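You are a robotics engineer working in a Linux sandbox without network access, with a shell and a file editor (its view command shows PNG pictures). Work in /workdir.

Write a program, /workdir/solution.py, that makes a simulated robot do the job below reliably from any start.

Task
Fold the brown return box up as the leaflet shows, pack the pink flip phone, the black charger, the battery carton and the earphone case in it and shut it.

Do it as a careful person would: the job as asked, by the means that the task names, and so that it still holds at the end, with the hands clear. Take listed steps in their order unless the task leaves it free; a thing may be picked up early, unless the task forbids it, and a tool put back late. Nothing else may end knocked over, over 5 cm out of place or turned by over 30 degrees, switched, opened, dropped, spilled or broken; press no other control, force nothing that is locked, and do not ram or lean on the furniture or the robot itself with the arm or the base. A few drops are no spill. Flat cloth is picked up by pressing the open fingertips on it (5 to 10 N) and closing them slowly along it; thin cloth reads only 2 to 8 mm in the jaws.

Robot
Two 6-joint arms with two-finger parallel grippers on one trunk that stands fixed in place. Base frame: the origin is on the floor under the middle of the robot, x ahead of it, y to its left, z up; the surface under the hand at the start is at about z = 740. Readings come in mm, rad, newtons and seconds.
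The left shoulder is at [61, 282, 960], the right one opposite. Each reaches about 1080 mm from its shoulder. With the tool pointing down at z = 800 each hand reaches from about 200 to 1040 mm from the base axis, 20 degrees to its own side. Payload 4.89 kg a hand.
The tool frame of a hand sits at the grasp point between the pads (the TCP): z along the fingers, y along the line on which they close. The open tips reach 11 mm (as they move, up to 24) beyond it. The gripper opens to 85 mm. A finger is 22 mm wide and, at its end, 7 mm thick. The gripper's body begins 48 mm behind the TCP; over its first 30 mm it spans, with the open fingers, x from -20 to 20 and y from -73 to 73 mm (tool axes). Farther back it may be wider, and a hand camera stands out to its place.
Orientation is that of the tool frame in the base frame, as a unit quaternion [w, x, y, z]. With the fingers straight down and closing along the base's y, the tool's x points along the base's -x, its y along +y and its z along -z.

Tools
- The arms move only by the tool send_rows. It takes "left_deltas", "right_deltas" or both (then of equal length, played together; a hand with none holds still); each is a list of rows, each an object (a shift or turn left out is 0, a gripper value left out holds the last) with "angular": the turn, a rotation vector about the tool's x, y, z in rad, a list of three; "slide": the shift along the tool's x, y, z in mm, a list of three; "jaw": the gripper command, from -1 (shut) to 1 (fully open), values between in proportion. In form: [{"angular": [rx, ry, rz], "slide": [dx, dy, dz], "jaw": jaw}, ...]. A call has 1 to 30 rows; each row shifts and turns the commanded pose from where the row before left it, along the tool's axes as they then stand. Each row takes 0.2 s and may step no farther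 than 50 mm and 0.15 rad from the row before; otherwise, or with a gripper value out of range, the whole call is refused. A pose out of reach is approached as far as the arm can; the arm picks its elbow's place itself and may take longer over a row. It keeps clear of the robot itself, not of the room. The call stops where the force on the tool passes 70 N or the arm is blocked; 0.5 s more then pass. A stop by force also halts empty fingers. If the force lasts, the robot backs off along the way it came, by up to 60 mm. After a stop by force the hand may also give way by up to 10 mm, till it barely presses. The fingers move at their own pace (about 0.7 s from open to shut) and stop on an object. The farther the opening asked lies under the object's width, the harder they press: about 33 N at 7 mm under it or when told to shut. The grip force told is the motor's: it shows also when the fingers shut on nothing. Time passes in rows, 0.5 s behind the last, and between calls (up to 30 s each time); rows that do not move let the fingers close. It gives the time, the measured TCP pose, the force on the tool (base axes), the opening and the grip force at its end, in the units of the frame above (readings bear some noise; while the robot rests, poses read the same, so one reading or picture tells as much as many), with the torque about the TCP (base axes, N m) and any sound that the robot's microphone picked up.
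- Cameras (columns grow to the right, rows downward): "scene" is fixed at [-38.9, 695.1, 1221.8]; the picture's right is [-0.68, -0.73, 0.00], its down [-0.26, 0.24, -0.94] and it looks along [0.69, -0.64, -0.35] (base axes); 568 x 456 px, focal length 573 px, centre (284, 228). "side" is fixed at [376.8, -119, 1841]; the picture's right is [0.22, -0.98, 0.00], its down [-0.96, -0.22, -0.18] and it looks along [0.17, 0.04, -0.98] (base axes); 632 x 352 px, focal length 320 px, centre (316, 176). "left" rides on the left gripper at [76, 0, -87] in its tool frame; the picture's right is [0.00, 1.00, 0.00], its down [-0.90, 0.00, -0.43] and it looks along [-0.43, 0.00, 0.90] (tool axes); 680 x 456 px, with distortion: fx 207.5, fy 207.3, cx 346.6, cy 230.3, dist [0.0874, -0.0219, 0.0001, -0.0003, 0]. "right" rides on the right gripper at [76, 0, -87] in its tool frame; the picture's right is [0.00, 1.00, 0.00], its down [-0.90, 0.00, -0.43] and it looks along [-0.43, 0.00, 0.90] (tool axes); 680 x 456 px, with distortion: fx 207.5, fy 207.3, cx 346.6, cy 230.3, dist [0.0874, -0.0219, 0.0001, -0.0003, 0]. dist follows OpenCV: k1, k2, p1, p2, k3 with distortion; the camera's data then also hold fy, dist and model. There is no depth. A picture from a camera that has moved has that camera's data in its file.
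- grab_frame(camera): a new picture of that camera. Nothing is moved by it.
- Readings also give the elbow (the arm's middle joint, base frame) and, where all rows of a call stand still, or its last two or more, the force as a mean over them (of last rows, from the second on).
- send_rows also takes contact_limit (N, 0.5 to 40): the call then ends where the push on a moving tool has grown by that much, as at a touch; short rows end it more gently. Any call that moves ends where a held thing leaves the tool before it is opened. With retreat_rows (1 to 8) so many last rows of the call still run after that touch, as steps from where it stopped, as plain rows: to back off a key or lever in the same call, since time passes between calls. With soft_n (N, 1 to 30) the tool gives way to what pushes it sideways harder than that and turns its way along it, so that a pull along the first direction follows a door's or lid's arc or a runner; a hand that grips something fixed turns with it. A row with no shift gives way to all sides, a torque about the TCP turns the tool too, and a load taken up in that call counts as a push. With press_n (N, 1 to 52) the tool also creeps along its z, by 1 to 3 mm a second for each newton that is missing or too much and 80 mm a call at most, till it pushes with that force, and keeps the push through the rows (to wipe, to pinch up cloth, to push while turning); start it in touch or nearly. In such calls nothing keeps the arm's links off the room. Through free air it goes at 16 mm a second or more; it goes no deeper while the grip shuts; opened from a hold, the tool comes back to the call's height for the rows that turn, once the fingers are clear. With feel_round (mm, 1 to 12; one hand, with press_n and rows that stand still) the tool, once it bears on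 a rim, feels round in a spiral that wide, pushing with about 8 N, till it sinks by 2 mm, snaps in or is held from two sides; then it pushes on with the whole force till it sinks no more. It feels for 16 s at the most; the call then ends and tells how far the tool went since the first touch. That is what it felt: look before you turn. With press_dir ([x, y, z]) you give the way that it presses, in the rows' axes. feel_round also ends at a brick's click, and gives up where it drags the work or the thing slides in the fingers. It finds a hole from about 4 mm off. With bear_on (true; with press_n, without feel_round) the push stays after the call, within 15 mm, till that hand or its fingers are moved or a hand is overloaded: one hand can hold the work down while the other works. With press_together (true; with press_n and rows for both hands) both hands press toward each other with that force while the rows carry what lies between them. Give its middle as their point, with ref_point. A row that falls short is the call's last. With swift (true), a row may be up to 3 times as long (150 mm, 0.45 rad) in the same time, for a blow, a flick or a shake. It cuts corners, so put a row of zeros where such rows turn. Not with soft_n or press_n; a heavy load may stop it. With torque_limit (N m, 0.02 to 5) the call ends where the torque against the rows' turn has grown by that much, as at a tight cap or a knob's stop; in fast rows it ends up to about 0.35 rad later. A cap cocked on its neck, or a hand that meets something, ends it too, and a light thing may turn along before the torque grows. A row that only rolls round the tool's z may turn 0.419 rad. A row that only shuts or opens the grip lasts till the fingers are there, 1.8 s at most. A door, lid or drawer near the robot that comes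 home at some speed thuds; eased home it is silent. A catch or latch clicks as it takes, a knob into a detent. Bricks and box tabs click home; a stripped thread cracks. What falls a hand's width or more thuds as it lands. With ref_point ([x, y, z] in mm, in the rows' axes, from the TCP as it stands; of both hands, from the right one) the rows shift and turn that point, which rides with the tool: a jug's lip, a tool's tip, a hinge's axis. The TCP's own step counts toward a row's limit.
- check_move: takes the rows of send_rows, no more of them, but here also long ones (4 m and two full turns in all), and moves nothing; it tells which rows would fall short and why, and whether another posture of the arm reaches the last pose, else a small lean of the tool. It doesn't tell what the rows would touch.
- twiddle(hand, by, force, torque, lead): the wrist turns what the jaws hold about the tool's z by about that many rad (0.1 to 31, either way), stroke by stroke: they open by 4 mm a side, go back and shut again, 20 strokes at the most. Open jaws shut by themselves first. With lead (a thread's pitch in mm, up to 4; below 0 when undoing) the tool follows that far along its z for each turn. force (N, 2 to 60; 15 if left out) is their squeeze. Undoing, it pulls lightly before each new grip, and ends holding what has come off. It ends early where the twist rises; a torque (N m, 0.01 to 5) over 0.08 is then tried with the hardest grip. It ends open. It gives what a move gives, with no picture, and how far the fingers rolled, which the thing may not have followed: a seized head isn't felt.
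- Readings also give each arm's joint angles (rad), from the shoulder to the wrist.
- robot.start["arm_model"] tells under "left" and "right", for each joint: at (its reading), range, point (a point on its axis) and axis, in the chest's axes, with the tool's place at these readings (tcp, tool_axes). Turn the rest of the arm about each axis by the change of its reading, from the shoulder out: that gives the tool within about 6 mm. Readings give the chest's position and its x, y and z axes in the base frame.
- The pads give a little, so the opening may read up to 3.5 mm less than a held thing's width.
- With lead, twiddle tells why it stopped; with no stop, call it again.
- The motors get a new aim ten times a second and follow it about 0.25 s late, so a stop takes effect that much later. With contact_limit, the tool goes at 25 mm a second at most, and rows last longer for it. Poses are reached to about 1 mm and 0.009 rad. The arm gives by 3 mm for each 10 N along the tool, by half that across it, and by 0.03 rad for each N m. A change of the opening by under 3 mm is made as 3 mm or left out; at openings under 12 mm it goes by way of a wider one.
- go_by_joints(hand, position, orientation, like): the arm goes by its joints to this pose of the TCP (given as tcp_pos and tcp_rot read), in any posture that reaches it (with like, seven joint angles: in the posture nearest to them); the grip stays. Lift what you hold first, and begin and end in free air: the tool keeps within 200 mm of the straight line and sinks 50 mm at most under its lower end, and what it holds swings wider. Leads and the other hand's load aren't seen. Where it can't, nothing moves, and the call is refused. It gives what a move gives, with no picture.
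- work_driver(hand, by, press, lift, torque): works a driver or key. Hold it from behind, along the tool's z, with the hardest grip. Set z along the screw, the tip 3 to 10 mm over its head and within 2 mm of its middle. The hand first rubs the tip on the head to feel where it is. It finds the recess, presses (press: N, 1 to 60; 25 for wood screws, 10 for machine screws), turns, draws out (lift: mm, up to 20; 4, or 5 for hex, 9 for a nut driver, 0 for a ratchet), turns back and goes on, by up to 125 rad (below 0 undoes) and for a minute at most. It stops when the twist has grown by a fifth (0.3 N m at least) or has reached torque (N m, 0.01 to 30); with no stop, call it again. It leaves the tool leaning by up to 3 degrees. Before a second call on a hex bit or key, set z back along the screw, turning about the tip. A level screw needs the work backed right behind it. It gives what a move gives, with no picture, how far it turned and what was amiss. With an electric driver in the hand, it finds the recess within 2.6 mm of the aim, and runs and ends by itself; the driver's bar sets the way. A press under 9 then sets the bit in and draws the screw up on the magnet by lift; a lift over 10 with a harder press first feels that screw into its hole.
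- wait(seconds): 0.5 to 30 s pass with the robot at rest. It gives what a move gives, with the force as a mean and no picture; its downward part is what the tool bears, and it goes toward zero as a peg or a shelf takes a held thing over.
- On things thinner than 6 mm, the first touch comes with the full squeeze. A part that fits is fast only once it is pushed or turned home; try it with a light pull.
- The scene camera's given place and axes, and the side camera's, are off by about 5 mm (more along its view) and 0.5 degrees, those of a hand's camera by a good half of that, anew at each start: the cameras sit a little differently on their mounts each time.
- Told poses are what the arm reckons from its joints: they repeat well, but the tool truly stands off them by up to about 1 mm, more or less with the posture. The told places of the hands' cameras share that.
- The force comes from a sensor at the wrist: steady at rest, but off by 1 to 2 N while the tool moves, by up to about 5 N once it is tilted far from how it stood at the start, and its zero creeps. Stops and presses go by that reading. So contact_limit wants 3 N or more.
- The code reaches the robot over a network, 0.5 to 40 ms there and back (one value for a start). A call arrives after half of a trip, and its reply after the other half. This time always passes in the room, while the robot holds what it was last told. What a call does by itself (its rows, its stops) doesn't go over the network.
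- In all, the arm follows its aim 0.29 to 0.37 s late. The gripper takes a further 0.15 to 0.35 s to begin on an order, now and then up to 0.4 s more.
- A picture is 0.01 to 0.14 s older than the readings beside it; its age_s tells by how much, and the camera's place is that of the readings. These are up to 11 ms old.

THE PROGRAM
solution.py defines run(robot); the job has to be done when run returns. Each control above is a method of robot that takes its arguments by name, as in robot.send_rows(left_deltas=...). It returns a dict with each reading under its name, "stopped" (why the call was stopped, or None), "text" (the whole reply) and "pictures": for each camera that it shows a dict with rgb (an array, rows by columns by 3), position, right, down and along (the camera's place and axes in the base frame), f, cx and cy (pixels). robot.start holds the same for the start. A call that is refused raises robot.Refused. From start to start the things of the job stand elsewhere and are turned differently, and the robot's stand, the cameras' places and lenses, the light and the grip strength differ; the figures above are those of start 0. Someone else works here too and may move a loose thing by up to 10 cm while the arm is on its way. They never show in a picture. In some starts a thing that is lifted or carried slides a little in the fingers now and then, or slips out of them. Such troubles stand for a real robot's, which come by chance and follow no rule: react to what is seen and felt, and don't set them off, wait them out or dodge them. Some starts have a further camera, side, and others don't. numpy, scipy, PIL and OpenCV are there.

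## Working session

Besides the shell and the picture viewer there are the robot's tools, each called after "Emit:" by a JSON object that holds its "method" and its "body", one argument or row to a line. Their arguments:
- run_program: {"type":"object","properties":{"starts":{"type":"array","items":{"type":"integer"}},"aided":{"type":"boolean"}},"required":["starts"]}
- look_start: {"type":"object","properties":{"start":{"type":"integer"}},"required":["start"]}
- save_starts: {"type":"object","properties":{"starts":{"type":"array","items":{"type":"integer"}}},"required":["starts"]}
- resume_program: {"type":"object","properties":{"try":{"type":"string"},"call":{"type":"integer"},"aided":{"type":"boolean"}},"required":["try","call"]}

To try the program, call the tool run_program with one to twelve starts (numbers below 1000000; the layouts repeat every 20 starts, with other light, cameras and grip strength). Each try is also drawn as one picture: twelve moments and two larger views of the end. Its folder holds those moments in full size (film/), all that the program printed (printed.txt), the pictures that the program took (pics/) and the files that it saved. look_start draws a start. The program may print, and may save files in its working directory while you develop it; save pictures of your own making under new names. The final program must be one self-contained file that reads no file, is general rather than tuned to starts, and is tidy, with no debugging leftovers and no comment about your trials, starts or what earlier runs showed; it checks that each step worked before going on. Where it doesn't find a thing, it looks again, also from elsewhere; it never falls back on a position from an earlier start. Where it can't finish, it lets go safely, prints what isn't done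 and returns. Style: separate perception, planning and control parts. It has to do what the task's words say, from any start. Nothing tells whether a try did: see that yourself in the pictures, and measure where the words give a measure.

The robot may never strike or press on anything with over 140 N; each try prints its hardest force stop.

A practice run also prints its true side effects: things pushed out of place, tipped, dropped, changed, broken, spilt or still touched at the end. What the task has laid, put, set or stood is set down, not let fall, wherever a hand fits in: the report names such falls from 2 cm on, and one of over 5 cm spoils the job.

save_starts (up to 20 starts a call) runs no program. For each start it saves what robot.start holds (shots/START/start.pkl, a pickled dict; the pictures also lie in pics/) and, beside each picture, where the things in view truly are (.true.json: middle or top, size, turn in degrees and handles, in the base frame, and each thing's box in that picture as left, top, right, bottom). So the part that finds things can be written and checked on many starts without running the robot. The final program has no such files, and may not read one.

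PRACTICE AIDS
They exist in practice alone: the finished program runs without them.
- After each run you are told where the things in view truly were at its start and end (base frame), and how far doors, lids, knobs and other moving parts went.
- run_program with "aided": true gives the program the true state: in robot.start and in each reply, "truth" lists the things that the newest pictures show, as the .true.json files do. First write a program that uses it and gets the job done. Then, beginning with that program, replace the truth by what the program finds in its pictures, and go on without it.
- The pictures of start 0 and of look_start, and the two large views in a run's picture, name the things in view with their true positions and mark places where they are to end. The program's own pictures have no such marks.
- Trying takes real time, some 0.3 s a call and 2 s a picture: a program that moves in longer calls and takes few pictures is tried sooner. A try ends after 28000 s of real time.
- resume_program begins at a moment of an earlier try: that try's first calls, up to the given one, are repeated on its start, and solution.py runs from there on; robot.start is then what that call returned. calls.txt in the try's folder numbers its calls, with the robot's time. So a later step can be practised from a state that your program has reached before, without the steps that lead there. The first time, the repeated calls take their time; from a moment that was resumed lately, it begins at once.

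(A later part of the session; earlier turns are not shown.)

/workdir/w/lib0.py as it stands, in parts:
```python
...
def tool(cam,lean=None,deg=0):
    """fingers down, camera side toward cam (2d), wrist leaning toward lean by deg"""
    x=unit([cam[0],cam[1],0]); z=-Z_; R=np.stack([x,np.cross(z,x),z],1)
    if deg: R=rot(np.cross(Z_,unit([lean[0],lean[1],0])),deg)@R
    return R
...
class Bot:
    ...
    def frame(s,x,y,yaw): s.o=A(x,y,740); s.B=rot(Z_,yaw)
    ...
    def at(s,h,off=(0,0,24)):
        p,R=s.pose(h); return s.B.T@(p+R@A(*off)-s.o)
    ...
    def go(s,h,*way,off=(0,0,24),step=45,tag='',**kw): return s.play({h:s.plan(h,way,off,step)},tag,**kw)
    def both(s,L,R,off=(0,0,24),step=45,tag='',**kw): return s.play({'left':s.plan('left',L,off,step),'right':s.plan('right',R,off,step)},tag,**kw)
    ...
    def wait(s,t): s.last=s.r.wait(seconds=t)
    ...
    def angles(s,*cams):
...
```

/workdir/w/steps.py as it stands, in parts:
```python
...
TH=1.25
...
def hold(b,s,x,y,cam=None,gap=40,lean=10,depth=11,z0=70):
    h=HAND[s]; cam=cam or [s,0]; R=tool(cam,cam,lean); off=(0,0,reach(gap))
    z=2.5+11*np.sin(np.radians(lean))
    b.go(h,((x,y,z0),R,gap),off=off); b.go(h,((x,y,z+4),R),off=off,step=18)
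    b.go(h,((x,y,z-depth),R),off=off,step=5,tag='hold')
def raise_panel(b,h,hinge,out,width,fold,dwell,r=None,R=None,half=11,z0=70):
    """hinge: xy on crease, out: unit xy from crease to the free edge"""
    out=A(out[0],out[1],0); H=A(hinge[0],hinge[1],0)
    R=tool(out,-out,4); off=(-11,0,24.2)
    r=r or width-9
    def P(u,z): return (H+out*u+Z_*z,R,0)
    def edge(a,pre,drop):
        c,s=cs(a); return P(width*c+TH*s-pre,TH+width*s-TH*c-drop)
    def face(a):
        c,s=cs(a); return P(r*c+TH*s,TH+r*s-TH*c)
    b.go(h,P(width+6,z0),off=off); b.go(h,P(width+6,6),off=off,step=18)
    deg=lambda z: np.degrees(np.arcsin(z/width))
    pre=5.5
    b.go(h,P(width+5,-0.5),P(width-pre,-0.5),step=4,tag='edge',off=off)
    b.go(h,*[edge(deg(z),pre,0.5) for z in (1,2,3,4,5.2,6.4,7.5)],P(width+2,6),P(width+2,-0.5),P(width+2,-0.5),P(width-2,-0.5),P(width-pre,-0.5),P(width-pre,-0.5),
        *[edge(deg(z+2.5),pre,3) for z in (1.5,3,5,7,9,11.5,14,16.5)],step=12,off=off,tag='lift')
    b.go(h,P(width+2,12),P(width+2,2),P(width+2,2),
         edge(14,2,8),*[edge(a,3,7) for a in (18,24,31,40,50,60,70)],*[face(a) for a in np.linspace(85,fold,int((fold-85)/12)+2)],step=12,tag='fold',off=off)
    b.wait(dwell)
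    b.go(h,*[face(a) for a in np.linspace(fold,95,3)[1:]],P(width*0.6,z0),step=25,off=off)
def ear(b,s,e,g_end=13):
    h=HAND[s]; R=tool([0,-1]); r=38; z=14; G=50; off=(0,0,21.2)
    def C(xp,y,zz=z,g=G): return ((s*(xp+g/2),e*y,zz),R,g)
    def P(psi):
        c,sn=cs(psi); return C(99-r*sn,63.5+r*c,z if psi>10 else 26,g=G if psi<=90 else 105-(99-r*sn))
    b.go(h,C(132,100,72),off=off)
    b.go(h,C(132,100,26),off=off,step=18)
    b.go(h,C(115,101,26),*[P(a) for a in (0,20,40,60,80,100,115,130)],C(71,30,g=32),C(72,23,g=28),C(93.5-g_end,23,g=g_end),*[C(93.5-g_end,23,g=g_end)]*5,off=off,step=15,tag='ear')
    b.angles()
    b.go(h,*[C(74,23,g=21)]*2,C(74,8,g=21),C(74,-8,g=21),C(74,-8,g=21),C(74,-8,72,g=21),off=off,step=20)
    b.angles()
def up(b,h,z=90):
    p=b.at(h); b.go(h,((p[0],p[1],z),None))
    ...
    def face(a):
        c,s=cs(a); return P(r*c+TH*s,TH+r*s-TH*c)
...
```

Emit:
{"method": "resume_program", "body": {
  "try": "015_start9",
  "call": 53,
  "aided": true
}}

```text
start 9: the program ran to its end; ended at 160 s after 25 calls; force stops 0; side effects: bx is still touched; picture: runs/016_start9/film.png
truly, at the start (base frame, mm): brown return box middle [629.0, -100.0, 741.0], turned -83.0 degrees; pink flip phone middle [537.0, 185.0, 749.0], turned -157.0 degrees; brown return box inside top [631.0, -100.0, 743.0], turned -83.0 degrees; black charger middle [765.0, 135.0, 751.0], turned -138.0 degrees; battery carton middle [707.0, -326.0, 748.0], turned -56.0 degrees; earphone case middle [620.0, -394.0, 750.0], turned -144.0 degrees; brown return box left back ear middle [702.0, 23.0, 741.0], turned to 0.0 degrees (shut 90.0, open 0.0); brown return box left lid wing middle [788.0, 24.0, 741.0], turned to 0.0 degrees (shut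 90.0, open 0.0); brown return box left side middle [615.0, 12.0, 741.0], turned to 0.0 degrees (shut 90.0, open 0.0); brown return box right front ear middle [554.0, -224.0, 741.0], turned to -0.0 degrees (shut 90.0, open 0.0); brown return box right side middle [644.0, -213.0, 741.0], turned to 0.0 degrees (shut 90.0, open 0.0); brown return box left front ear middle [525.0, 0.0, 741.0], turned to -0.0 degrees (shut 90.0, open 0.0); leaflet middle [1037.0, 152.0, 873.0], turned -89.0 degrees; brown return box back wall middle [717.0, -89.0, 741.0], turned to -0.0 degrees (shut 90.0, open 0.0); blue charging lead middle [756.0, 485.0, 742.0]; brown return box right back ear middle [731.0, -201.0, 741.0], turned to 0.0 degrees (shut 90.0, open 0.0)
truly, at the end (base frame, mm): brown return box middle [634.0, -101.0, 741.0], turned -83.0 degrees; pink flip phone middle [537.0, 185.0, 749.0], turned -157.0 degrees; brown return box inside top [636.0, -100.0, 743.0], turned -83.0 degrees; black charger middle [765.0, 135.0, 751.0], turned -138.0 degrees; battery carton middle [707.0, -326.0, 748.0], turned -56.0 degrees; earphone case middle [620.0, -394.0, 750.0], turned -144.0 degrees; brown return box inner wall middle [554.0, -111.0, 803.0], turned to 3.4 degrees (shut 90.0, open 0.0); brown return box right back ear middle [705.0, -166.0, 768.0], turned to 92.1 degrees (shut 90.0, open 0.0); brown return box back wall middle [722.0, -90.0, 742.0], turned to 0.0 degrees (shut 90.0, open 0.0); brown return box right side middle [646.0, -197.0, 762.0], turned to 75.5 degrees (shut 90.0, open 0.0); brown return box wall top middle [545.0, -112.0, 780.0], turned to 51.9 degrees (shut 90.0, open 0.0); brown return box front wall middle [556.0, -110.0, 759.0], turned to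 55.7 degrees (shut 90.0, open 0.0); brown return box right front ear middle [581.0, -178.0, 769.0], turned to 91.9 degrees (shut 90.0, open 0.0); brown return box left front ear middle [564.0, -38.0, 769.0], turned to 92.9 degrees (shut 90.0, open 0.0); brown return box left back ear middle [687.0, -20.0, 769.0], turned to 92.2 degrees (shut 90.0, open 0.0); brown return box left side middle [622.0, -4.0, 762.0], turned to 74.8 degrees (shut 90.0, open 0.0)
truly, parts that move: brown return box left back ear turns from 90 (shut) to 0 (open) degrees: 0 at the start, 0 to 169.3 on the way, 92.2 at the end; brown return box left lid wing turns from 90 (shut) to 0 (open) degrees: 0 at the start, 0 to 0 on the way, 0 at the end; brown return box left side turns from 90 (shut) to 0 (open) degrees: 0 at the start, 0 to 130.2 on the way, 74.8 at the end; brown return box right front ear turns from 90 (shut) to 0 (open) degrees: -0 at the start, -0 to 168.4 on the way, 91.9 at the end; brown return box right side turns from 90 (shut) to 0 (open) degrees: 0 at the start, 0 to 131.5 on the way, 75.5 at the end; brown return box left front ear turns from 90 (shut) to 0 (open) degrees: -0 at the start, -0 to 169.6 on the way, 92.9 at the end; brown return box back wall turns from 90 (shut) to 0 (open) degrees: -0 at the start, -0 to -0 on the way, 0 at the end; brown return box right back ear turns from 90 (shut) to 0 (open) degrees: 0 at the start, 0 to 168.5 on the way, 92.1 at the end
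[-0.6 -6.2 -0.4] g 0.0
  ANG 125.3 fw=6 iw=4 lbe=92 lfe=93 ls=75 rbe=92 rfe=92 rs=76 wt=4 (array([0.4, 3. , 1. ]), -83.0, 0)
fold l [   0.2 -108.    81.2] e [ 0.2 -1.4  1.3] F [-0.6 -4.4  5.7] g 0.0
  ANG 128.5 fw=51 iw=14 lbe=92 lfe=93 ls=75 rbe=92 rfe=92 rs=76 wt=21 (array([0.4, 3. , 1. ]), -83.0, 0)
fold l [ -0.2 -52.3  77. ] e [-0.3  0.   0.6] F [ 0.7 -1.9  4.2] g 0.0
  ANG 130.8 fw=95 iw=10 lbe=92 lfe=112 ls=74 rbe=92 rfe=113 rs=75 wt=19 (array([0.4, 3. , 1. ]), -83.0, 0)
fold l [ -0.  -38.8  57.7] e [-0.   1.   2.8] F [-0.3 -0.2  8.1] g 0.0
  ANG 132.3 fw=98 iw=13 lbe=92 lfe=125 ls=73 rbe=92 rfe=130 rs=74 wt=51 (array([0.4, 3. , 1. ]), -83.0, 0)
  ANG 136.7 fw=54 iw=1 lbe=92 lfe=93 ls=72 rbe=92 rfe=92 rs=73 wt=26 (array([0.4, 3. , 1. ]), -83.0, 0)
r0 l [ -10.3 -138.1   55.3] e [-0.2  0.4 -1.2] F [-0.3  0.9  0. ] g 53.2
r1 l [-10.4 -76.1  58.7] e [-0.3 -0.7 -0.8] F [-0.7 -1.4  0.2] g 53.2
  ANG 142.7 fw=90 iw=2 lbe=92 lfe=96 ls=72 rbe=92 rfe=96 rs=73 wt=31 (array([-0.6,  3.1,  1. ]), -83.0, 0)
r2 l [-10.  -55.2  42.3] e [ 0.1 -0.1  3.7] F [-3.4 -1.5  9.5] g 54.7
  ANG 144.0 fw=97 iw=10 lbe=92 lfe=123 ls=74 rbe=92 rfe=124 rs=73 wt=53 (array([-0.6,  3.1,  1. ]), -83.0, 0)
r3 l [-10.  -49.2  43.1] e [-0.1  0.3 11.5] F [-5.7 -2.7 24. ] g 41.7
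  ANG 146.1 fw=97 iw=14 lbe=92 lfe=126 ls=76 rbe=92 rfe=128 rs=75 wt=56 (array([0.4, 3. , 1. ]), -83.0, 0)
r4 l [-10.1 -47.7  42.9] e [-0.1  2.6 19.5] F [-9.4  0.  37.8] g 40.0
  ANG 147.8 fw=97 iw=15 lbe=92 lfe=129 ls=77 rbe=92 rfe=130 rs=77 wt=59 (array([0.4, 3. , 1. ]), -83.0, 0)
r5 l [-10.  -47.5  45.8] e [-0.1  7.3 27.5] F [-10.8   8.6  51.5] g 30.8
  ANG 149.4 fw=96 iw=16 lbe=92 lfe=131 ls=79 rbe=92 rfe=132 rs=78 wt=61 (array([0.4, 3. , 1. ]), -83.0, 0)
r6 l [ -9.9 -53.4  43.4] e [ 0.   6.2 26.3] F [-9.9  6.2 51. ] g 25.2
  ANG 151.0 fw=92 iw=6 lbe=92 lfe=137 ls=92 rbe=92 rfe=137 rs=92 wt=86 (array([0.4, 3. , 1. ]), -83.0, 0)
r7 l [ -9.4 -55.6  44.4] e [ 0.4  6.5 27.6] F [-9.7  4.5 56.5] g 17.7
  ANG 153.0 fw=87 iw=4 lbe=92 lfe=133 ls=92 rbe=92 rfe=132 rs=92 wt=92 (array([0.4, 3. , 1. ]), -83.0, 0)
  ANG 155.5 fw=86 iw=3 lbe=92 lfe=132 ls=92 rbe=92 rfe=132 rs=92 wt=93 (array([0.4, 3. , 1. ]), -83.0, 0)
  ANG 158.1 fw=92 iw=5 lbe=92 lfe=120 ls=83 rbe=92 rfe=118 rs=84 wt=75 (array([0.4, 3. , 1. ]), -83.0, 0)
  ANG 159.4 fw=56 iw=3 lbe=92 lfe=93 ls=75 rbe=92 rfe=92 rs=76 wt=52 (array([0.4, 3. , 1. ]), -83.0, 0)
  ANG 159.4 fw=56 iw=3 lbe=92 lfe=93 ls=75 rbe=92 rfe=92 rs=76 wt=52 (array([0.4, 3. , 1. ]), -83.0, 0)
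```

```bash
cd /workdir; for r in 008 009 010 011 012 013; do echo "== $r"; tail -n 32 runs/${r}_start0/printed.txt | cut -c1-170; done
```

```text
== 008
130 0 [-3.9 -0.1  0.8] 4.443060874938965
  ANG 22.6 ls=65 ([545.0, -24.0, 741.0], -87.0, 0)
130 2 [-3.2  0.1  1. ] 15.646069765090942
  ANG 29.2 ls=74 ([545.0, -24.0, 741.0], -87.0, 0)
130 4 [-3.   1.2  1.7] 29.574207544326782
  ANG 37.8 ls=76 ([545.0, -24.0, 741.0], -87.0, 0)
130 8 [-2.6 -0.2  2.2] 49.45474076271057
  ANG 50.4 ls=77 ([545.0, -23.0, 741.0], -87.0, 0)
130 16 [-2.6  0.5  1.3] 80.41398787498474
  ANG 71.0 ls=77 ([545.0, -23.0, 741.0], -87.0, 0)
130 30 [-2.7  1.3  1.2] 133.01560139656067
  ANG 105.6 ls=78 ([545.0, -23.0, 741.0], -87.0, 0)
130 90 [-2.8  0.2  1.2] 286.2143301963806
  ANG 201.2 ls=78 ([546.0, -23.0, 741.0], -87.0, 0)
134 5 [-2.8  0.6  2.1] 302.4710166454315
  ANG 209.2 ls=134 ([546.0, -23.0, 741.0], -87.0, 0)
  ANG 210.9 ls=79 ([546.0, -23.0, 741.0], -87.0, 0)
137 5 [-3.5 -0.8  2.7] 319.0409290790558
  ANG 219.1 lbe=-2 lfe=-2 ls=135 ([546.0, -23.0, 741.0], -87.0, 0)
  ANG 220.7 lbe=-1 lfe=-1 ls=80 ([546.0, -23.0, 741.0], -87.0, 0)
  ANG 281.7 lbe=-1 lfe=-1 ls=80 ([546.0, -22.0, 741.0], -87.0, 0)
== 009
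hold r [44.2  0.2  2.4] e [-0.4  0.2 11.4] F [ 2.9 -5.9 25.8] g 41.2
edge l [-144.3   -0.1    0.2] e [-3.8 -0.1  0.7] F [-14.7  -0.5   4.6] g 0.0
fold l [-80.2  -0.1  26.8] e [ 0.1 -0.1 -0.2] F [ 0.4 -0.   0.6] g 0.0
  ANG 19.5 ls=1 ([545.0, -23.0, 741.0], -87.0, 0)
hold l [-45.    1.1   2.5] e [-0.3  1.1 11.6] F [-1.9 -3.4 27.9] g 41.6
edge r [146.2  -0.5   0.3] e [ 5.8 -0.4  0.8] F [17.8  0.3  0.9] g 0.0
fold r [80.5 -0.2 28.8] e [ 0.3 -0.1  1.8] F [ 1.7 -0.4  2.5] g 0.0
ear r [ 62.7 -42.2  12.6] e [-0.1 -0.9  0.6] F [ 0.3 -1.3 -0.5] g 0.0
ear r [62.4 40.7 11.9] e [-0.4 -0.3 -0.1] F [-0.1 -0.5  0. ] g 0.0
  ANG 53.3 ls=1 rbe=-2 rfe=77 rs=42 ([540.0, -3.0, 741.0], -76.0, 0)
hold r [43.9  1.   2.4] e [-0.7  1.1 11.4] F [ 0.2 -3.8 26.2] g 42.0
ear l [-63.3  40.5  12.4] e [-0.4 -0.7  0.4] F [ 0.9  0.2 -0.2] g 0.0
ear l [-63.3 -41.6  12.3] e [-0.4 -0.4  0.3] F [ 0.9 -0.1  0.4] g 0.0
  ANG 72.2 ls=1 rbe=-2 rfe=77 rs=42 ([541.0, -3.0, 741.0], -76.0, 0)
== 010
hold r [44.7  0.7  2.5] e [ 0.1  0.7 11.5] F [ 1.3 -4.5 24.1] g 42.0
x table [-142.1  -20.3   -0.3] [-2.4 -0.1  4.8]
x 0.3 [-135.   -20.2   -0.1] [-13.2  -1.    1.8]
x 1.0 [-135.   -20.4    0.8] [-12.3   0.9   0.6]
x 1.7 [-135.   -20.6    1.4] [-10.8  -0.4   0.8]
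x 2.4 [-134.8  -20.5    2.7] [-9.9 -0.1  0.6]
back table [-141.   -20.4   -0.5] [-2.  -0.1  3.9]
back 0.3 [-131.6  -19.4    2.3] [-2.1 -0.5  4.1]
back 1.0 [-131.6  -20.1    2.4] [-1.4 -0.   2.9]
back 1.7 [-131.1  -20.3    2.6] [-0.7  0.2  1.4]
back 2.4 [-131.1  -20.2    3. ] [0.2 0.1 0.2]
pad table [-141.5  -20.     0.1] [-1.9 -0.1  4.2]
pad 0.3 [-133.9  -20.3    0.5] [-8.8  0.3  0.3]
pad 1.0 [-131.5  -20.3    2.9] [-1.   0.2  2.6]
pad 1.7 [-130.7  -20.3    3.2] [-0.1  0.7  2.8]
pad 2.4 [-130.5  -20.5    3.5] [-0.2 -0.2 -0.4]
  ANG 37.7  ([544.0, -22.0, 741.0], -87.0, 0)
== 011
hold r [44.2  0.2  2.4] e [-0.4  0.2 11.4] F [ 2.9 -5.9 25.8] g 41.2
edge l [-145.9   -0.     1.1] e [-4.6 -0.   0.6] F [-14.   -0.4   4.6] g 0.0
lift l [-136.7   -0.2   21. ] e [ 0.3 -0.2  0.2] F [ 0.4 -0.1 -0.3] g 0.0
fold l [-80.   -0.7  27.6] e [ 0.2 -0.7 -0.4] F [0.4 0.3 0.2] g 0.0
  ANG 20.7 ls=3 ([545.0, -23.0, 741.0], -87.0, 0)
hold l [-44.    1.1   2.3] e [ 0.7  1.2 11.4] F [-0.6 -3.9 28.2] g 42.0
edge r [145.6   0.2   0.8] e [4.3 0.1 0.3] F [15.6 -0.4  0.4] g 0.0
lift r [137.1  -0.5  21.1] e [ 0.1 -0.5  0.3] F [ 0.7 -0.6 -0.6] g 0.0
fold r [79.8 -0.9 28.1] e [-0.4 -0.9  0.1] F [ 1.  -1.2 -0.5] g 0.0
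  ANG 40.5 ls=3 rs=4 ([545.0, -22.0, 741.0], -87.0, 0)
ear r [ 62.7 -42.   12.3] e [-0.2 -0.8  0.3] F [ 0.4 -0.4 -0.1] g 0.0
  ANG 47.9 ls=3 rs=4 ([545.0, -22.0, 741.0], -87.0, 0)
ear r [62.4 40.  12. ] e [-0.6 -1.1  0. ] F [-0.3 -0.3  0.1] g 0.0
  ANG 55.6 ls=3 rs=4 ([545.0, -22.0, 741.0], -87.0, 0)
hold r [44.  -0.4  2.4] e [-0.7 -0.4 11.5] F [-0.2 -3.7 26.4] g 42.0
ear l [-62.6  40.8  12. ] e [ 0.3 -0.5  0. ] F [0.9 0.6 0.2] g 0.0
ear l [-63.5 -41.7  12.5] e [-0.6 -0.6  0.5] F [ 0.7 -0.7  0.5] g 0.0
  ANG 76.3 ls=3 rs=4 ([545.0, -22.0, 741.0], -87.0, 0)
== 012
1.5 [-134.8    0.1   -0.3] [-12.6   2.3   1.3] [-44.7 352.3   0. ] [ 4.2 -4.  25.6]
3.0 [-134.5    0.1    0.5] [-11.9   2.1   0. ] [ 15.3 349.7   0. ] [ 4.6 -3.9 25. ]
4.5 [-134.2   -0.1    2.3] [-11.9   2.3  -0.4] [ 42.6 288.4  10. ] [ 4.9 -4.1 25.2]
6.0 [-134.1   -0.1    2.8] [-12.    2.1  -0.5] [ 83.  296.7  10. ] [ 4.9 -3.9 25. ]
7.5 [-134.1   -0.1    3.9] [-11.7   2.7  -0.9] [ 34.4 328.8   0. ] [ 5.  -3.8 25.2]
9.0 [-134.    -0.2    4.3] [-11.9   2.2  -0.9] [ 84.8 336.6   0. ] [ 5.2 -3.9 24.8]
10.5 [-133.8   -0.1    6. ] [-11.5   2.2  -0.9] [ 64.8 337.5 -10. ] [ 5.2 -3.9 25.3]
12.0 [-133.5   -0.2    6.9] [-11.8   2.4  -1.1] [ 13.1 299.7   0. ] [ 5.4 -3.8 25.1]
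13.5 [-133.3   -0.3    7.8] [-11.7   2.2  -1.4] [ 42.6 288.4   0. ] [ 5.8 -3.9 24.7]
15.0 [-133.2   -0.1    8.8] [-11.7   2.3  -1.3] [ 23.9 319.3 -10. ] [ 5.7 -3.8 24.8]
16.5 [-133.    -0.2    9.8] [-11.6   2.2  -1.6] [ 14.4 329.7 -10. ] [ 5.5 -3.9 24.9]
  ANG 18.8 ls=13 ([544.0, -23.0, 741.0], -87.0, 0)
== 013
hold r [44.7  0.7  2.5] e [ 0.1  0.7 11.5] F [ 1.3 -4.5 24.1] g 42.0
edge l [-145.9   -0.2    0.9] e [-5.6 -0.2  0.4] F [-15.7   0.9   4.4] g 0.0
lift l [-141.6    0.3   16.7] e [-5.1  0.3 -0.4] F [-15.5   0.6   1.3] g 0.0
fold l [-80.2   0.3  28.4] e [0.  0.2 0.4] F [-1.7  1.5  2.7] g 0.0
  ANG 23.9 ls=75 ([544.0, -23.0, 741.0], -87.0, 0)
hold l [-44.    1.2   2.3] e [ 0.6  1.3 11.3] F [-2.6 -4.9 29.5] g 42.4
edge r [146.2  -0.2   1.2] e [ 5.7 -0.2  0.7] F [17.4  0.   0.7] g 0.0
lift r [142.5  -0.4  17.2] e [ 5.9 -0.3  0.1] F [17.3  0.5  1.3] g 0.0
fold r [80.9 -0.5 28.7] e [ 0.5 -0.4  0.7] F [ 3.1 -1.3  2.7] g 0.0
  ANG 47.3 ls=75 rs=75 ([545.0, -22.0, 741.0], -87.0, 0)
ear r [ 62.7 -42.   12. ] e [-0.2 -0.8  0. ] F [-0.4 -1.3  0.4] g 0.0
  ANG 54.7 ls=75 rfe=78 rs=69 ([545.0, -23.0, 741.0], -87.0, 0)
ear r [ 85.2 108.2  30.4] e [0. 0. 0.] F [ 2.4 -1.8  2.9] g 0.0
  ANG 62.0 ls=74 rbe=-1 rfe=77 rs=48 ([524.0, 13.0, 741.0], -76.0, 0)
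hold r [44.1  2.1  2.4] e [-0.6  2.  11.5] F [ 2.2 -0.4 28.4] g 41.6
ear l [-65.4  40.3  21.9] e [-2.1 -0.5  9.9] F [1.  0.1 0. ] g 0.0
ear l [-105.4  -88.8   42.5] e [0. 0. 0.] F [0.2 0.5 0.5] g 0.0
  ANG 83.5 fw=1 ls=75 rfe=77 rs=2 ([518.0, 20.0, 742.0], -77.0, 0)
```

View /workdir/runs/016_start9/film.png

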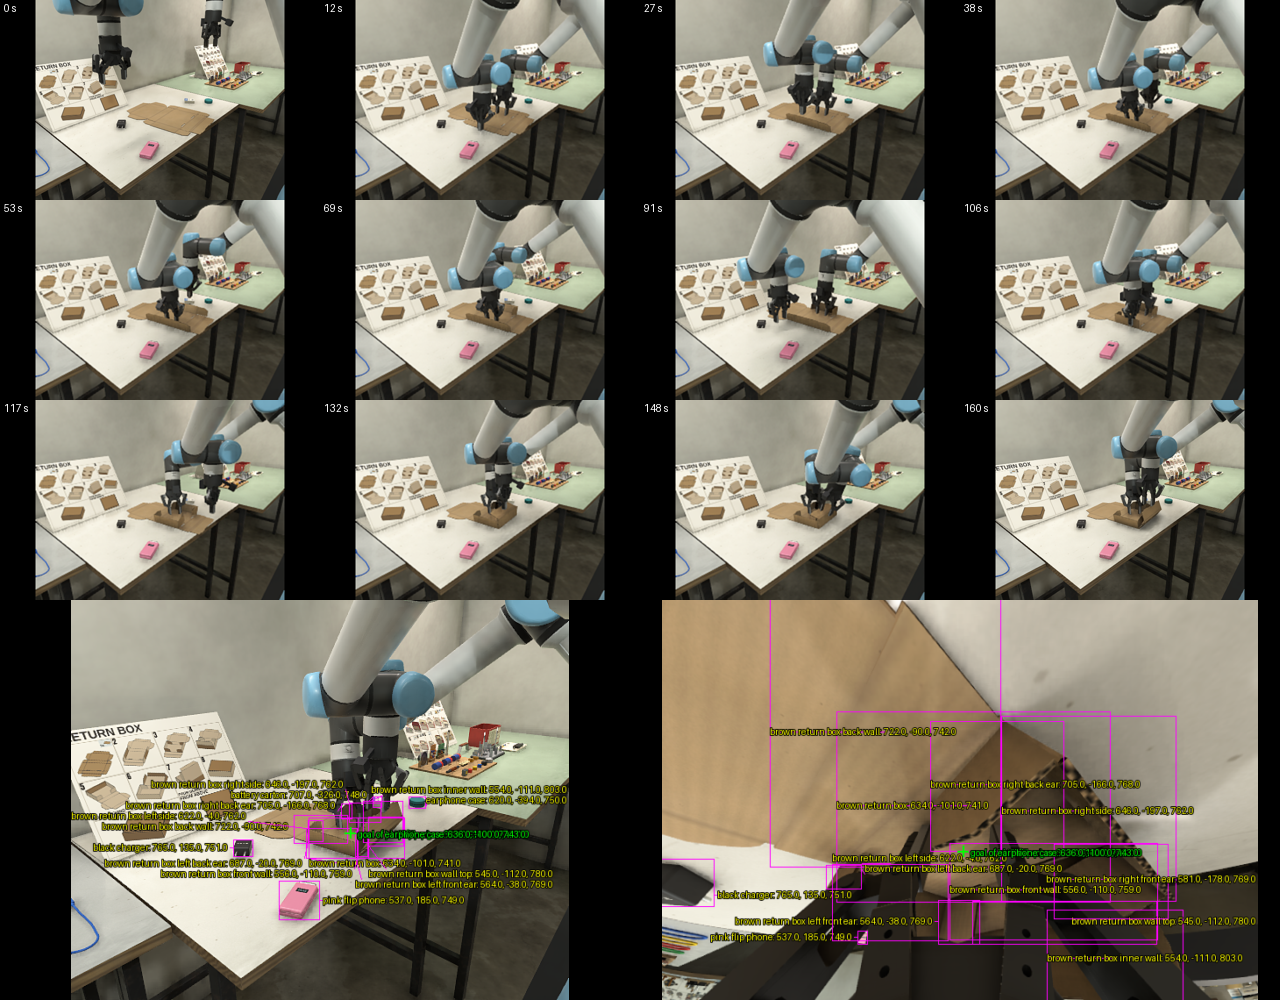

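```bash
cd /workdir; for r in 004 005 006 007; do echo "== $r"; tail -n 45 runs/${r}_start0/printed.txt | cut -c1-170; done; cat runs/016_start9/printed.txt | head -8; cat w/e3.py
```

```text
== 004
touchR r [30.1  0.2  4.3] e [0. 0. 0.] F [0.1 0.5 0.2] g 0.0
press r [30.   0.1  3. ] e [0.1 0.1 6.7] F [ 1.4 -3.5 17.5] g 0.0
edge l [-145.9  -29.6    0.8] e [-2.2  0.4 -0.4] F [-4.1  0.2  0.1] g 0.0
a5 l [-146.   -29.8    3.6] e [-2.4  0.2 -1.1] F [-3.7 -0.  -0.4] g 0.0
  ANG 9.5 ls=3 ([544.0, -22.0, 741.0], -87.0, 0)
a10 l [-144.3  -29.9    8.1] e [-1.4  0.1 -0.4] F [ 0.3 -0.5 -0.4] g 0.0
  ANG 10.4 ls=1 ([544.0, -22.0, 741.0], -87.0, 0)
a20 l [-142.3  -30.2   15.2] e [-1.2 -0.2 -0.5] F [ 0.2 -0.1 -0.7] g 0.0
  ANG 11.4 ls=1 ([544.0, -22.0, 741.0], -87.0, 0)
a30 l [-138.5  -30.1   21.9] e [-0.7 -0.1 -0.6] F [ 0.   0.  -0.3] g 0.0
  ANG 12.5 ls=1 ([544.0, -22.0, 741.0], -87.0, 0)
a45 l [-132.   -29.7   30.9] e [-0.9  0.3 -0.5] F [ 0.4 -0.2 -0.7] g 0.0
  ANG 13.8 ls=1 ([544.0, -22.0, 741.0], -87.0, 0)
  ANG 13.8 ls=1 ([544.0, -22.0, 741.0], -87.0, 0)
== 005
press r [29.5  0.1  2.8] e [-0.2 -0.  11.6] F [ 3.2 -6.2 29.1] g 0.0
edge l [-144.6  -30.     0.3] e [-4.6 -0.   0.3] F [-15.5  -1.4   4.5] g 0.0
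a5 l [-144.2  -29.6    2.4] e [-4.5  0.3 -1. ] F [-13.8  -0.8  -0.9] g 0.0
  ANG 10.4 ls=3 ([544.0, -23.0, 741.0], -87.0, 0)
a10 l [-143.9  -30.1    6.2] e [-4.6 -0.1 -0.6] F [-14.6   1.3  -1. ] g 0.0
  ANG 11.4 ls=8 ([545.0, -24.0, 741.0], -87.0, 0)
a20 l [-142.3  -30.2   12.6] e [-4.9 -0.2 -0.8] F [-14.7   1.4  -0.5] g 0.0
  ANG 12.7 ls=17 ([545.0, -24.0, 741.0], -87.0, 0)
a45 l [-132.3  -30.2   30.2] e [-5.  -0.2  2.8] F [-16.   -2.8   9.6] g 0.0
  ANG 14.6 ls=44 ([545.0, -24.0, 741.0], -87.0, 0)
a70 l [-113.   -30.1   42.1] e [-1.7 -0.1  6.4] F [-8.3 -2.7 17.1] g 0.0
  ANG 16.4 ls=75 ([545.0, -24.0, 741.0], -87.0, 0)
away l [-150.4  -30.5   45. ] e [-0.4 -0.6  0. ] F [1.1 0.1 0.1] g 0.0
  ANG 17.4 ls=35 ([545.0, -24.0, 741.0], -87.0, 0)
  ANG 37.9 ls=35 ([545.0, -23.0, 741.0], -87.0, 0)
== 006
a90 l [-103.4   -0.3   34.4] e [ 0.4 -0.3  0.1] F [0.4 0.1 0. ] g 0.0
  ANG 20.0 ls=35 ([545.0, -24.0, 741.0], -87.0, 0)
  ANG 21.5 ls=35 ([545.0, -24.0, 741.0], -87.0, 0)
a110 l [-91.5   0.2  32.8] e [1.  0.2 0. ] F [0.3 0.1 0.2] g 0.0
  ANG 24.0 ls=35 ([545.0, -24.0, 741.0], -87.0, 0)
  ANG 25.6 ls=35 ([545.0, -24.0, 741.0], -87.0, 0)
a130 l [-81.6  -0.4  27.4] e [ 0.7 -0.3 -0. ] F [0.1 0.3 0.6] g 0.0
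  ANG 28.9 ls=35 ([545.0, -24.0, 741.0], -87.0, 0)
  ANG 30.8 ls=35 ([545.0, -24.0, 741.0], -87.0, 0)
a130 l [-81.1  -0.2  27.2] e [ 1.2 -0.2 -0.2] F [ 0.1 -0.1  0.3] g 0.0
[ 0.1 -0.1  0.1]
  ANG 44.5 ls=35 ([545.0, -23.0, 741.0], -87.0, 0)
  ANG 46.4 ls=35 ([545.0, -23.0, 741.0], -87.0, 0)
a150 l [-73.6  -0.1  18.7] e [ 1.  -0.1 -0.2] F [ 0.9 -0.2  0.4] g 0.0
  ANG 50.5 ls=35 ([545.0, -23.0, 741.0], -87.0, 0)
  ANG 52.7 ls=35 ([545.0, -23.0, 741.0], -87.0, 0)
a165 l [-70.8  -0.   10.8] e [ 0.2 -0.  -0.3] F [ 0.4 -0.1  0.2] g 0.0
  ANG 57.4 ls=35 ([545.0, -23.0, 741.0], -87.0, 0)
  ANG 59.8 ls=35 ([545.0, -23.0, 741.0], -87.0, 0)
a165 l [-70.4  -0.3  10.6] e [ 0.6 -0.2 -0.5] F [0.6 0.4 1.4] g 0.0
[0.5 0.8 1.2]
  ANG 75.0 ls=35 ([545.0, -23.0, 741.0], -87.0, 0)
  ANG 77.5 ls=35 ([545.0, -23.0, 741.0], -87.0, 0)
  ANG 108.0 ls=35 ([546.0, -22.0, 741.0], -87.0, 0)
== 007
a90 l [-104.    -0.1   34.3] e [-0.1 -0.1  0. ] F [-3.5  1.6 -0.9] g 0.0
  ANG 20.9 ls=90 ([545.0, -24.0, 741.0], -87.0, 0)
  ANG 22.8 ls=44 ([545.0, -24.0, 741.0], -87.0, 0)
a110 l [-92.6   0.3  32.9] e [-0.   0.3  0.1] F [-3.5  1.4  0.6] g 0.0
  ANG 25.6 ls=110 ([545.0, -24.0, 741.0], -87.0, 0)
  ANG 27.7 ls=55 ([545.0, -24.0, 741.0], -87.0, 0)
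a130 l [-81.9   0.1  27.7] e [0.5 0.1 0.3] F [-3.4  1.3  2.3] g 0.0
  ANG 31.0 ls=131 ([545.0, -24.0, 741.0], -87.0, 0)
  ANG 33.2 ls=66 ([545.0, -24.0, 741.0], -87.0, 0)
a130 l [-81.9  -0.1  27.9] e [ 0.5 -0.1  0.5] F [-3.1 -0.3  1.5] g 0.0
[-3.   0.1  1.4]
  ANG 47.0 ls=132 ([545.0, -23.0, 741.0], -87.0, 0)
  ANG 49.2 ls=78 ([545.0, -23.0, 741.0], -87.0, 0)
a150 l [-77.2  -0.   22.8] e [-2.4 -0.   3.9] F [-10.5  -2.   10.1] g 0.0
  ANG 52.9 lbe=-17 lfe=-17 ls=143 ([545.0, -23.0, 741.0], -87.0, 0)
  ANG 55.6 lbe=-6 lfe=-6 ls=81 ([545.0, -23.0, 741.0], -87.0, 0)
a165 l [-73.7   0.   18. ] e [-2.5  0.1  6.9] F [-14.3  -6.5  18.7] g 0.0
  ANG 59.6 lbe=-46 lfe=-46 ls=152 ([545.0, -23.0, 741.0], -87.0, 0)
  ANG 62.5 lbe=-32 lfe=-32 ls=86 ([545.0, -23.0, 741.0], -87.0, 0)
a165 l [-71.5   0.1  14.6] e [-0.4  0.1  3.5] F [-9.  -2.2 10.6] g 0.0
[-8.2 -1.4 10.6]
  ANG 77.1 lbe=-75 lfe=-76 ls=160 ([546.0, -23.0, 741.0], -87.0, 0)
  ANG 79.9 lbe=-43 lfe=-43 ls=95 ([546.0, -23.0, 741.0], -87.0, 0)
  ANG 110.5 lbe=-43 lfe=-43 ls=95 ([546.0, -23.0, 741.0], -87.0, 0)
  ANG 116.1 lbe=92 lfe=93 ls=75 rbe=92 rfe=92 rs=76 (array([0., 0., 1.]), -83.0, 0)
edge l [   0.2 -168.8    0.3] e [ 0.2 -5.6 -0.2] F [ -0.8 -14.4   3. ] g 0.0
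lift l [   0.1 -164.3   15.7] e [ 0.1 -3.  -1.3] F [-0.6 -6.2 -0.4] g 0.0
  ANG 125.3 fw=6 iw=4 lbe=92 lfe=93 ls=75 rbe=92 rfe=92 rs=76 wt=4 (array([0.4, 3. , 1. ]), -83.0, 0)
fold l [   0.2 -108.    81.2] e [ 0.2 -1.4  1.3] F [-0.6 -4.4  5.7] g 0.0
  ANG 128.5 fw=51 iw=14 lbe=92 lfe=93 ls=75 rbe=92 rfe=92 rs=76 wt=21 (array([0.4, 3. , 1. ]), -83.0, 0)
fold l [ -0.2 -52.3  77. ] e [-0.3  0.   0.6] F [ 0.7 -1.9  4.2] g 0.0
  ANG 130.8 fw=95 iw=10 lbe=92 lfe=112 ls=74 rbe=92 rfe=113 rs=75 wt=19 (array([0.4, 3. , 1. ]), -83.0, 0)
def run(robot):
    b=Bot(robot); b.frame(545,-23.3,-87.5)
    RL=tool([-1,0]); off=(-11,0,24)
    def P(a,r=33):
        a=np.radians(a); return (-91.5-r*np.cos(a)-1.3*np.sin(a),0,1.3+r*np.sin(a)-1.3*np.cos(a))
    b.go('left',((-140,0,14),RL),off=off)
    t0=time.time()
    for amax,dw in ((130,0),(130,2),(130,4),(130,8),(130,16),(130,30),(130,90),(134,5),(137,5)):
        b.go('left',((-125,0,14),RL),*[(P(a),RL) for a in range(45,amax+1,15)],(P(amax),RL),off=off,step=15)
        d=dw
        while d>0: b.wait(min(d,30)); d-=30
        print(amax,dw,b.force('left'),time.time()-t0)
        if amax>130: b.angles('left')
        b.go('left',*[(P(a),RL) for a in range(amax,44,-30)],((-140,0,14),RL),off=off,step=30)
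        b.angles('left')
    b.wait(30); b.wait(30); b.angles('left')
```

```bash
cd /workdir; python3 - <<'EOF'
s=open('w/steps.py').read()
s=s.replace("""    b.wait(dwell)
    b.go(h,*[face(a) for a in np.linspace(fold,95,3)[1:]]""","""    aim=fold
    for k in range(4):
        q=b.at(h,off)-H; got=np.degrees(np.arctan2(q[2]-TH,q@out)+np.arcsin(TH/r)); print('got',got,aim); b.angles()
        if got>fold-1.5: break
        aim+=min(fold-got,8); b.go(h,face(aim),off=off,step=3,tag='more')
    b.wait(dwell); b.angles()
    b.go(h,*[face(a) for a in np.linspace(fold,95,3)[1:]]""")
s=s.replace("C(99-r*sn,63.5+r*c,z if psi>10 else 26,g=G if psi<=90 else 105-(99-r*sn))","C(95-r*sn,63.5+r*c,z if psi>10 else 26,g=G if psi<=90 else 102-(95-r*sn))")
s=s.replace("C(132,100,72)","C(140,98,72)").replace("C(132,100,26)","C(140,98,26)")
open('w/steps.py','w').write(s)
EOF
cat > w/e8.py <<'EOF'
def run(robot):
    b=Bot(robot); b.frame(629,-100,-83)
    b.both([((-150,0,120),tool([-1,0]),0)],[((45,0,120),tool([1,0],[1,0],10),40)])
    hold(b,1,45,0)
    raise_panel(b,'left',(-91.5,0),(-1,0),43,153,4)
    b.angles()
    up(b,'right'); b.go('right',((150,0,90),tool([1,0]),0))
    hold(b,-1,-45,0)
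    b.angles('right')
    raise_panel(b,'right',(91.5,0),(1,0),43,153,4)
    b.angles('right')
    ear(b,1,-1); ear(b,1,1)
    up(b,'left'); b.go('left',((-130,0,90),tool([0,-1]),50))
    hold(b,1,45,0)
    b.angles('left')
    ear(b,-1,1); ear(b,-1,-1)
    up(b,'right'); b.go('left',((-60,-130,90),tool([0,-1]),0))
    hold(b,1,25,25,cam=[1,1],lean=20)
    b.angles('left','side')
EOF
cat w/lib0.py w/steps.py w/e8.py > solution.py
```

```text
(no output)
```

Emit:
{"method": "run_program", "body": {
  "starts": [9],
  "aided": true
}}

```text
start 9: the program ran to its end; ended at 120 s after 58 calls; force stops 1, the hardest at 70 N; side effects: bx is still touched; picture: runs/017_start9/film.png
truly, at the start (base frame, mm): brown return box middle [629.0, -100.0, 741.0], turned -83.0 degrees; pink flip phone middle [537.0, 185.0, 749.0], turned -157.0 degrees; brown return box inside top [631.0, -100.0, 743.0], turned -83.0 degrees; black charger middle [765.0, 135.0, 751.0], turned -138.0 degrees; battery carton middle [707.0, -326.0, 748.0], turned -56.0 degrees; earphone case middle [620.0, -394.0, 750.0], turned -144.0 degrees; brown return box left back ear middle [702.0, 23.0, 741.0], turned to 0.0 degrees (shut 90.0, open 0.0); brown return box left lid wing middle [788.0, 24.0, 741.0], turned to 0.0 degrees (shut 90.0, open 0.0); brown return box left side middle [615.0, 12.0, 741.0], turned to 0.0 degrees (shut 90.0, open 0.0); brown return box right front ear middle [554.0, -224.0, 741.0], turned to -0.0 degrees (shut 90.0, open 0.0); brown return box right side middle [644.0, -213.0, 741.0], turned to 0.0 degrees (shut 90.0, open 0.0); brown return box left front ear middle [525.0, 0.0, 741.0], turned to -0.0 degrees (shut 90.0, open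 0.0); leaflet middle [1037.0, 152.0, 873.0], turned -89.0 degrees; brown return box back wall middle [717.0, -89.0, 741.0], turned to -0.0 degrees (shut 90.0, open 0.0); blue charging lead middle [756.0, 485.0, 742.0]; brown return box right back ear middle [731.0, -201.0, 741.0], turned to 0.0 degrees (shut 90.0, open 0.0)
truly, at the end (base frame, mm): brown return box middle [640.0, -121.0, 741.0], turned -84.0 degrees; pink flip phone middle [537.0, 185.0, 749.0], turned -157.0 degrees; brown return box inside top [642.0, -121.0, 743.0], turned -84.0 degrees; black charger middle [765.0, 135.0, 751.0], turned -138.0 degrees; battery carton middle [707.0, -326.0, 748.0], turned -56.0 degrees; earphone case middle [620.0, -394.0, 750.0], turned -144.0 degrees; brown return box right back ear middle [712.0, -181.0, 763.0], turned to 86.5 degrees (shut 90.0, open 0.0); brown return box back wall middle [728.0, -112.0, 741.0], turned to 0.0 degrees (shut 90.0, open 0.0); brown return box right side middle [650.0, -212.0, 763.0], turned to 89.5 degrees (shut 90.0, open 0.0); brown return box right front ear middle [585.0, -192.0, 763.0], turned to 92.0 degrees (shut 90.0, open 0.0); brown return box left front ear middle [540.0, -37.0, 763.0], turned to -7.9 degrees (shut 90.0, open 0.0); brown return box left side middle [630.0, -31.0, 763.0], turned to 91.6 degrees (shut 90.0, open 0.0); brown return box front wall middle [552.0, -131.0, 742.0], turned to 0.0 degrees (shut 90.0, open 0.0); brown return box left back ear middle [717.0, -21.0, 763.0], turned to -1.6 degrees (shut 90.0, open 0.0); brown return box inner wall middle [503.0, -136.0, 742.0], turned to 0.8 degrees (shut 90.0, open 0.0); brown return box wall top middle [528.0, -133.0, 742.0], turned to 0.3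 degrees (shut 90.0, open 0.0)
truly, parts that move: brown return box left back ear turns from 90 (shut) to 0 (open) degrees: 0 at the start, -69.2 to 4.1 on the way, -1.6 at the end; brown return box left lid wing turns from 90 (shut) to 0 (open) degrees: 0 at the start, 0 to 0.1 on the way, 0.1 at the end; brown return box left side turns from 90 (shut) to 0 (open) degrees: 0 at the start, 0 to 157.8 on the way, 91.6 at the end; brown return box right front ear turns from 90 (shut) to 0 (open) degrees: -0 at the start, -72.9 to 168.9 on the way, 92 at the end; brown return box right side turns from 90 (shut) to 0 (open) degrees: 0 at the start, 0 to 158.9 on the way, 89.5 at the end; brown return box left front ear turns from 90 (shut) to 0 (open) degrees: -0 at the start, -69.3 to 0.3 on the way, -7.9 at the end; brown return box back wall turns from 90 (shut) to 0 (open) degrees: -0 at the start, -0 to 0.1 on the way, 0 at the end; brown return box right back ear turns from 90 (shut) to 0 (open) degrees: 0 at the start, -72.8 to 168.5 on the way, 86.5 at the end
 1. ]), -83.0, 0)
  ANG 27.6 lbe=-69 lfe=-69 ls=158 (array([1.1, 0.9, 1. ]), -83.0, 0)
  ANG 30.0 lbe=-37 lfe=-37 ls=91 (array([1.1, 0.9, 1. ]), -83.0, 0)
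hold l [-44.8   0.4   2.9] e [-0.2  0.5 11.9] F [-5.4 -3.5 26.1] g 42.3
  ANG 37.3 lbe=-37 lfe=-37 ls=91 (array([1.1, 0.9, 1. ]), -83.0, 0)
edge r [146.5  -0.1   1.3] e [6.1 0.  0.8] F [17.4 -0.   2.1] g 0.0
lift r [142.3   0.1  17.3] e [5.7 0.1 0.2] F [16.4 -0.1  1. ] g 0.0
fold r [76.2  0.  24.2] e [3.3 0.  5.4] F [ 9.1 -1.3 11.7] g 0.0
got 142.28297488456155 153
  ANG 50.9 lbe=-37 lfe=-37 ls=91 rbe=-14 rfe=-14 rs=142 (array([0.2, 2. , 1. ]), -83.0, 0)
more r [73.7  0.  21.4] e [2.8 0.  6.9] F [11.  -3.1 15.2] g 0.0
got 148.54718101302112 161
  ANG 52.0 lbe=-37 lfe=-37 ls=91 rbe=-32 rfe=-32 rs=148 (array([0.2, 2. , 1. ]), -83.0, 0)
more r [71.5  0.1 17.3] e [1.5 0.1 5.3] F [ 6.  -1.8 12.1] g 0.0
got 156.2393753604719 165.45281898697888
  ANG 52.9 lbe=-37 lfe=-37 ls=91 rbe=-60 rfe=-61 rs=156 (array([0.2, 2. , 1. ]), -83.0, 0)
  ANG 57.4 lbe=-37 lfe=-37 ls=91 rbe=-73 rfe=-73 rs=159 (array([0.2, 2. , 1. ]), -83.0, 0)
  ANG 59.1 lbe=-37 lfe=-37 ls=91 rbe=-39 rfe=-39 rs=92 (array([0.2, 2. , 1. ]), -83.0, 0)
ear r [ 86.9 -23.2  11.3] e [-0.2 -0.2  0.1] F [ 0.6  0.8 -1.4] g 12.8
  ANG 68.3 lbe=-37 lfe=-37 ls=91 rbe=-39 rfe=169 rs=92 (array([1.2, 1.9, 1. ]), -83.0, 0)
  ANG 71.2 lbe=-37 lfe=-37 ls=91 rbe=-39 rfe=92 rs=89 (array([1.2, 1.9, 1. ]), -83.0, 0)
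ear r [87.1 22.6 11.4] e [ 0.1 -0.4  0.2] F [-0.3  0.4 -0.7] g 13.3
  ANG 78.5 lbe=-37 lfe=-37 ls=91 rbe=168 rfe=92 rs=91 (array([1.2, 1.9, 1. ]), -83.0, 0)
  ANG 81.4 lbe=-37 lfe=-37 ls=91 rbe=92 rfe=92 rs=90 (array([1.2, 1.9, 1. ]), -83.0, 0)
hold r [44.8  0.6  2.3] e [ 0.1  0.7 11.4] F [-2.6 -2.1 28.3] g 42.3
  ANG 91.6 lbe=-37 lfe=-37 ls=91 rbe=92 rfe=92 rs=90 (array([1.2, 1.9, 1. ]), -83.0, 0)
ear l [-86.9  22.6  11.8] e [ 0.1 -0.4  0.6] F [-0.2  0.6  0.3] g 12.8
  ANG 99.0 fw=1 lbe=4 lfe=-37 ls=89 rbe=86 rfe=92 rs=90 (array([ 5.1, -7.7,  1. ]), -79.0, 0)
  ANG 102.8 fw=1 lbe=4 lfe=-37 ls=89 rbe=86 rfe=92 rs=90 (array([ 5.1, -7.7,  1. ]), -79.0, 0)
ear l [-91.8 -87.8  11.7] e [0. 0. 0.] F [-1.   0.6  2.7] g 46.4
  ANG 107.9 iw=1 lbe=-2 ls=128 rbe=86 rfe=92 rs=90 (array([ 5.6, -3.7,  1. ]), -78.0, 0)
  ANG 112.5 iw=1 lbe=-2 lfe=-8 ls=92 rbe=86 rfe=92 rs=90 (array([22.2,  8.4,  1. ]), -84.0, 0)
hold r [26.9 26.1  5.4] e [ 2.4  1.8 12.5] F [-1.8  0.4  2.7] g 40.0
  ANG 120.0 iw=1 lbe=-2 lfe=-8 ls=92 rbe=86 rfe=92 rs=90 (array([22.2,  8.4,  1. ]), -84.0, 0)
```

```bash
cd /workdir; cat runs/017_start9/printed.txt | cut -c1-150
```

```text
hold r [44.9  1.4  2.6] e [ 0.3  1.3 11.6] F [-0.1 -2.9 26.8] g 42.0
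edge l [-144.8   -0.1    1.1] e [-4.6 -0.2  0.6] F [-12.5   0.4   4. ] g 0.0
lift l [-141.5    0.2   16. ] e [-5.   0.2 -1.1] F [-12.7   0.8  -0.3] g 0.0
fold l [-75.6  -0.1  23.4] e [-2.7 -0.2  4.6] F [-9.5 -1.6 12.1] g 0.0
got 143.9850217896988 153
  ANG 21.0 lbe=-14 lfe=-14 ls=142 (array([1.1, 0.9, 1. ]), -83.0, 0)
more l [-73.4   0.   20.5] e [-2.6 -0.1  6. ] F [-11.7  -2.9  16.8] g 0.0
got 150.01604453417414 161
  ANG 22.1 lbe=-32 lfe=-32 ls=148 (array([1.1, 0.9, 1. ]), -83.0, 0)
more l [-71.9   0.   17.9] e [-1.7 -0.1  5.1] F [-6.3 -1.8 13. ] g 0.0
got 155.06269874651647 163.98395546582586
  ANG 23.0 lbe=-54 lfe=-54 ls=154 (array([1.1, 0.9, 1. ]), -83.0, 0)
  ANG 27.6 lbe=-69 lfe=-69 ls=158 (array([1.1, 0.9, 1. ]), -83.0, 0)
  ANG 30.0 lbe=-37 lfe=-37 ls=91 (array([1.1, 0.9, 1. ]), -83.0, 0)
hold l [-44.8   0.4   2.9] e [-0.2  0.5 11.9] F [-5.4 -3.5 26.1] g 42.3
  ANG 37.3 lbe=-37 lfe=-37 ls=91 (array([1.1, 0.9, 1. ]), -83.0, 0)
edge r [146.5  -0.1   1.3] e [6.1 0.  0.8] F [17.4 -0.   2.1] g 0.0
lift r [142.3   0.1  17.3] e [5.7 0.1 0.2] F [16.4 -0.1  1. ] g 0.0
fold r [76.2  0.  24.2] e [3.3 0.  5.4] F [ 9.1 -1.3 11.7] g 0.0
got 142.28297488456155 153
  ANG 50.9 lbe=-37 lfe=-37 ls=91 rbe=-14 rfe=-14 rs=142 (array([0.2, 2. , 1. ]), -83.0, 0)
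more r [73.7  0.  21.4] e [2.8 0.  6.9] F [11.  -3.1 15.2] g 0.0
got 148.54718101302112 161
  ANG 52.0 lbe=-37 lfe=-37 ls=91 rbe=-32 rfe=-32 rs=148 (array([0.2, 2. , 1. ]), -83.0, 0)
more r [71.5  0.1 17.3] e [1.5 0.1 5.3] F [ 6.  -1.8 12.1] g 0.0
got 156.2393753604719 165.45281898697888
  ANG 52.9 lbe=-37 lfe=-37 ls=91 rbe=-60 rfe=-61 rs=156 (array([0.2, 2. , 1. ]), -83.0, 0)
  ANG 57.4 lbe=-37 lfe=-37 ls=91 rbe=-73 rfe=-73 rs=159 (array([0.2, 2. , 1. ]), -83.0, 0)
  ANG 59.1 lbe=-37 lfe=-37 ls=91 rbe=-39 rfe=-39 rs=92 (array([0.2, 2. , 1. ]), -83.0, 0)
ear r [ 86.9 -23.2  11.3] e [-0.2 -0.2  0.1] F [ 0.6  0.8 -1.4] g 12.8
  ANG 68.3 lbe=-37 lfe=-37 ls=91 rbe=-39 rfe=169 rs=92 (array([1.2, 1.9, 1. ]), -83.0, 0)
  ANG 71.2 lbe=-37 lfe=-37 ls=91 rbe=-39 rfe=92 rs=89 (array([1.2, 1.9, 1. ]), -83.0, 0)
ear r [87.1 22.6 11.4] e [ 0.1 -0.4  0.2] F [-0.3  0.4 -0.7] g 13.3
  ANG 78.5 lbe=-37 lfe=-37 ls=91 rbe=168 rfe=92 rs=91 (array([1.2, 1.9, 1. ]), -83.0, 0)
  ANG 81.4 lbe=-37 lfe=-37 ls=91 rbe=92 rfe=92 rs=90 (array([1.2, 1.9, 1. ]), -83.0, 0)
hold r [44.8  0.6  2.3] e [ 0.1  0.7 11.4] F [-2.6 -2.1 28.3] g 42.3
  ANG 91.6 lbe=-37 lfe=-37 ls=91 rbe=92 rfe=92 rs=90 (array([1.2, 1.9, 1. ]), -83.0, 0)
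ear l [-86.9  22.6  11.8] e [ 0.1 -0.4  0.6] F [-0.2  0.6  0.3] g 12.8
  ANG 99.0 fw=1 lbe=4 lfe=-37 ls=89 rbe=86 rfe=92 rs=90 (array([ 5.1, -7.7,  1. ]), -79.0, 0)
  ANG 102.8 fw=1 lbe=4 lfe=-37 ls=89 rbe=86 rfe=92 rs=90 (array([ 5.1, -7.7,  1. ]), -79.0, 0)
ear l [-91.8 -87.8  11.7] e [0. 0. 0.] F [-1.   0.6  2.7] g 46.4
  ANG 107.9 iw=1 lbe=-2 ls=128 rbe=86 rfe=92 rs=90 (array([ 5.6, -3.7,  1. ]), -78.0, 0)
  ANG 112.5 iw=1 lbe=-2 lfe=-8 ls=92 rbe=86 rfe=92 rs=90 (array([22.2,  8.4,  1. ]), -84.0, 0)
hold r [26.9 26.1  5.4] e [ 2.4  1.8 12.5] F [-1.8  0.4  2.7] g 40.0
  ANG 120.0 iw=1 lbe=-2 lfe=-8 ls=92 rbe=86 rfe=92 rs=90 (array([22.2,  8.4,  1. ]), -84.0, 0)
```

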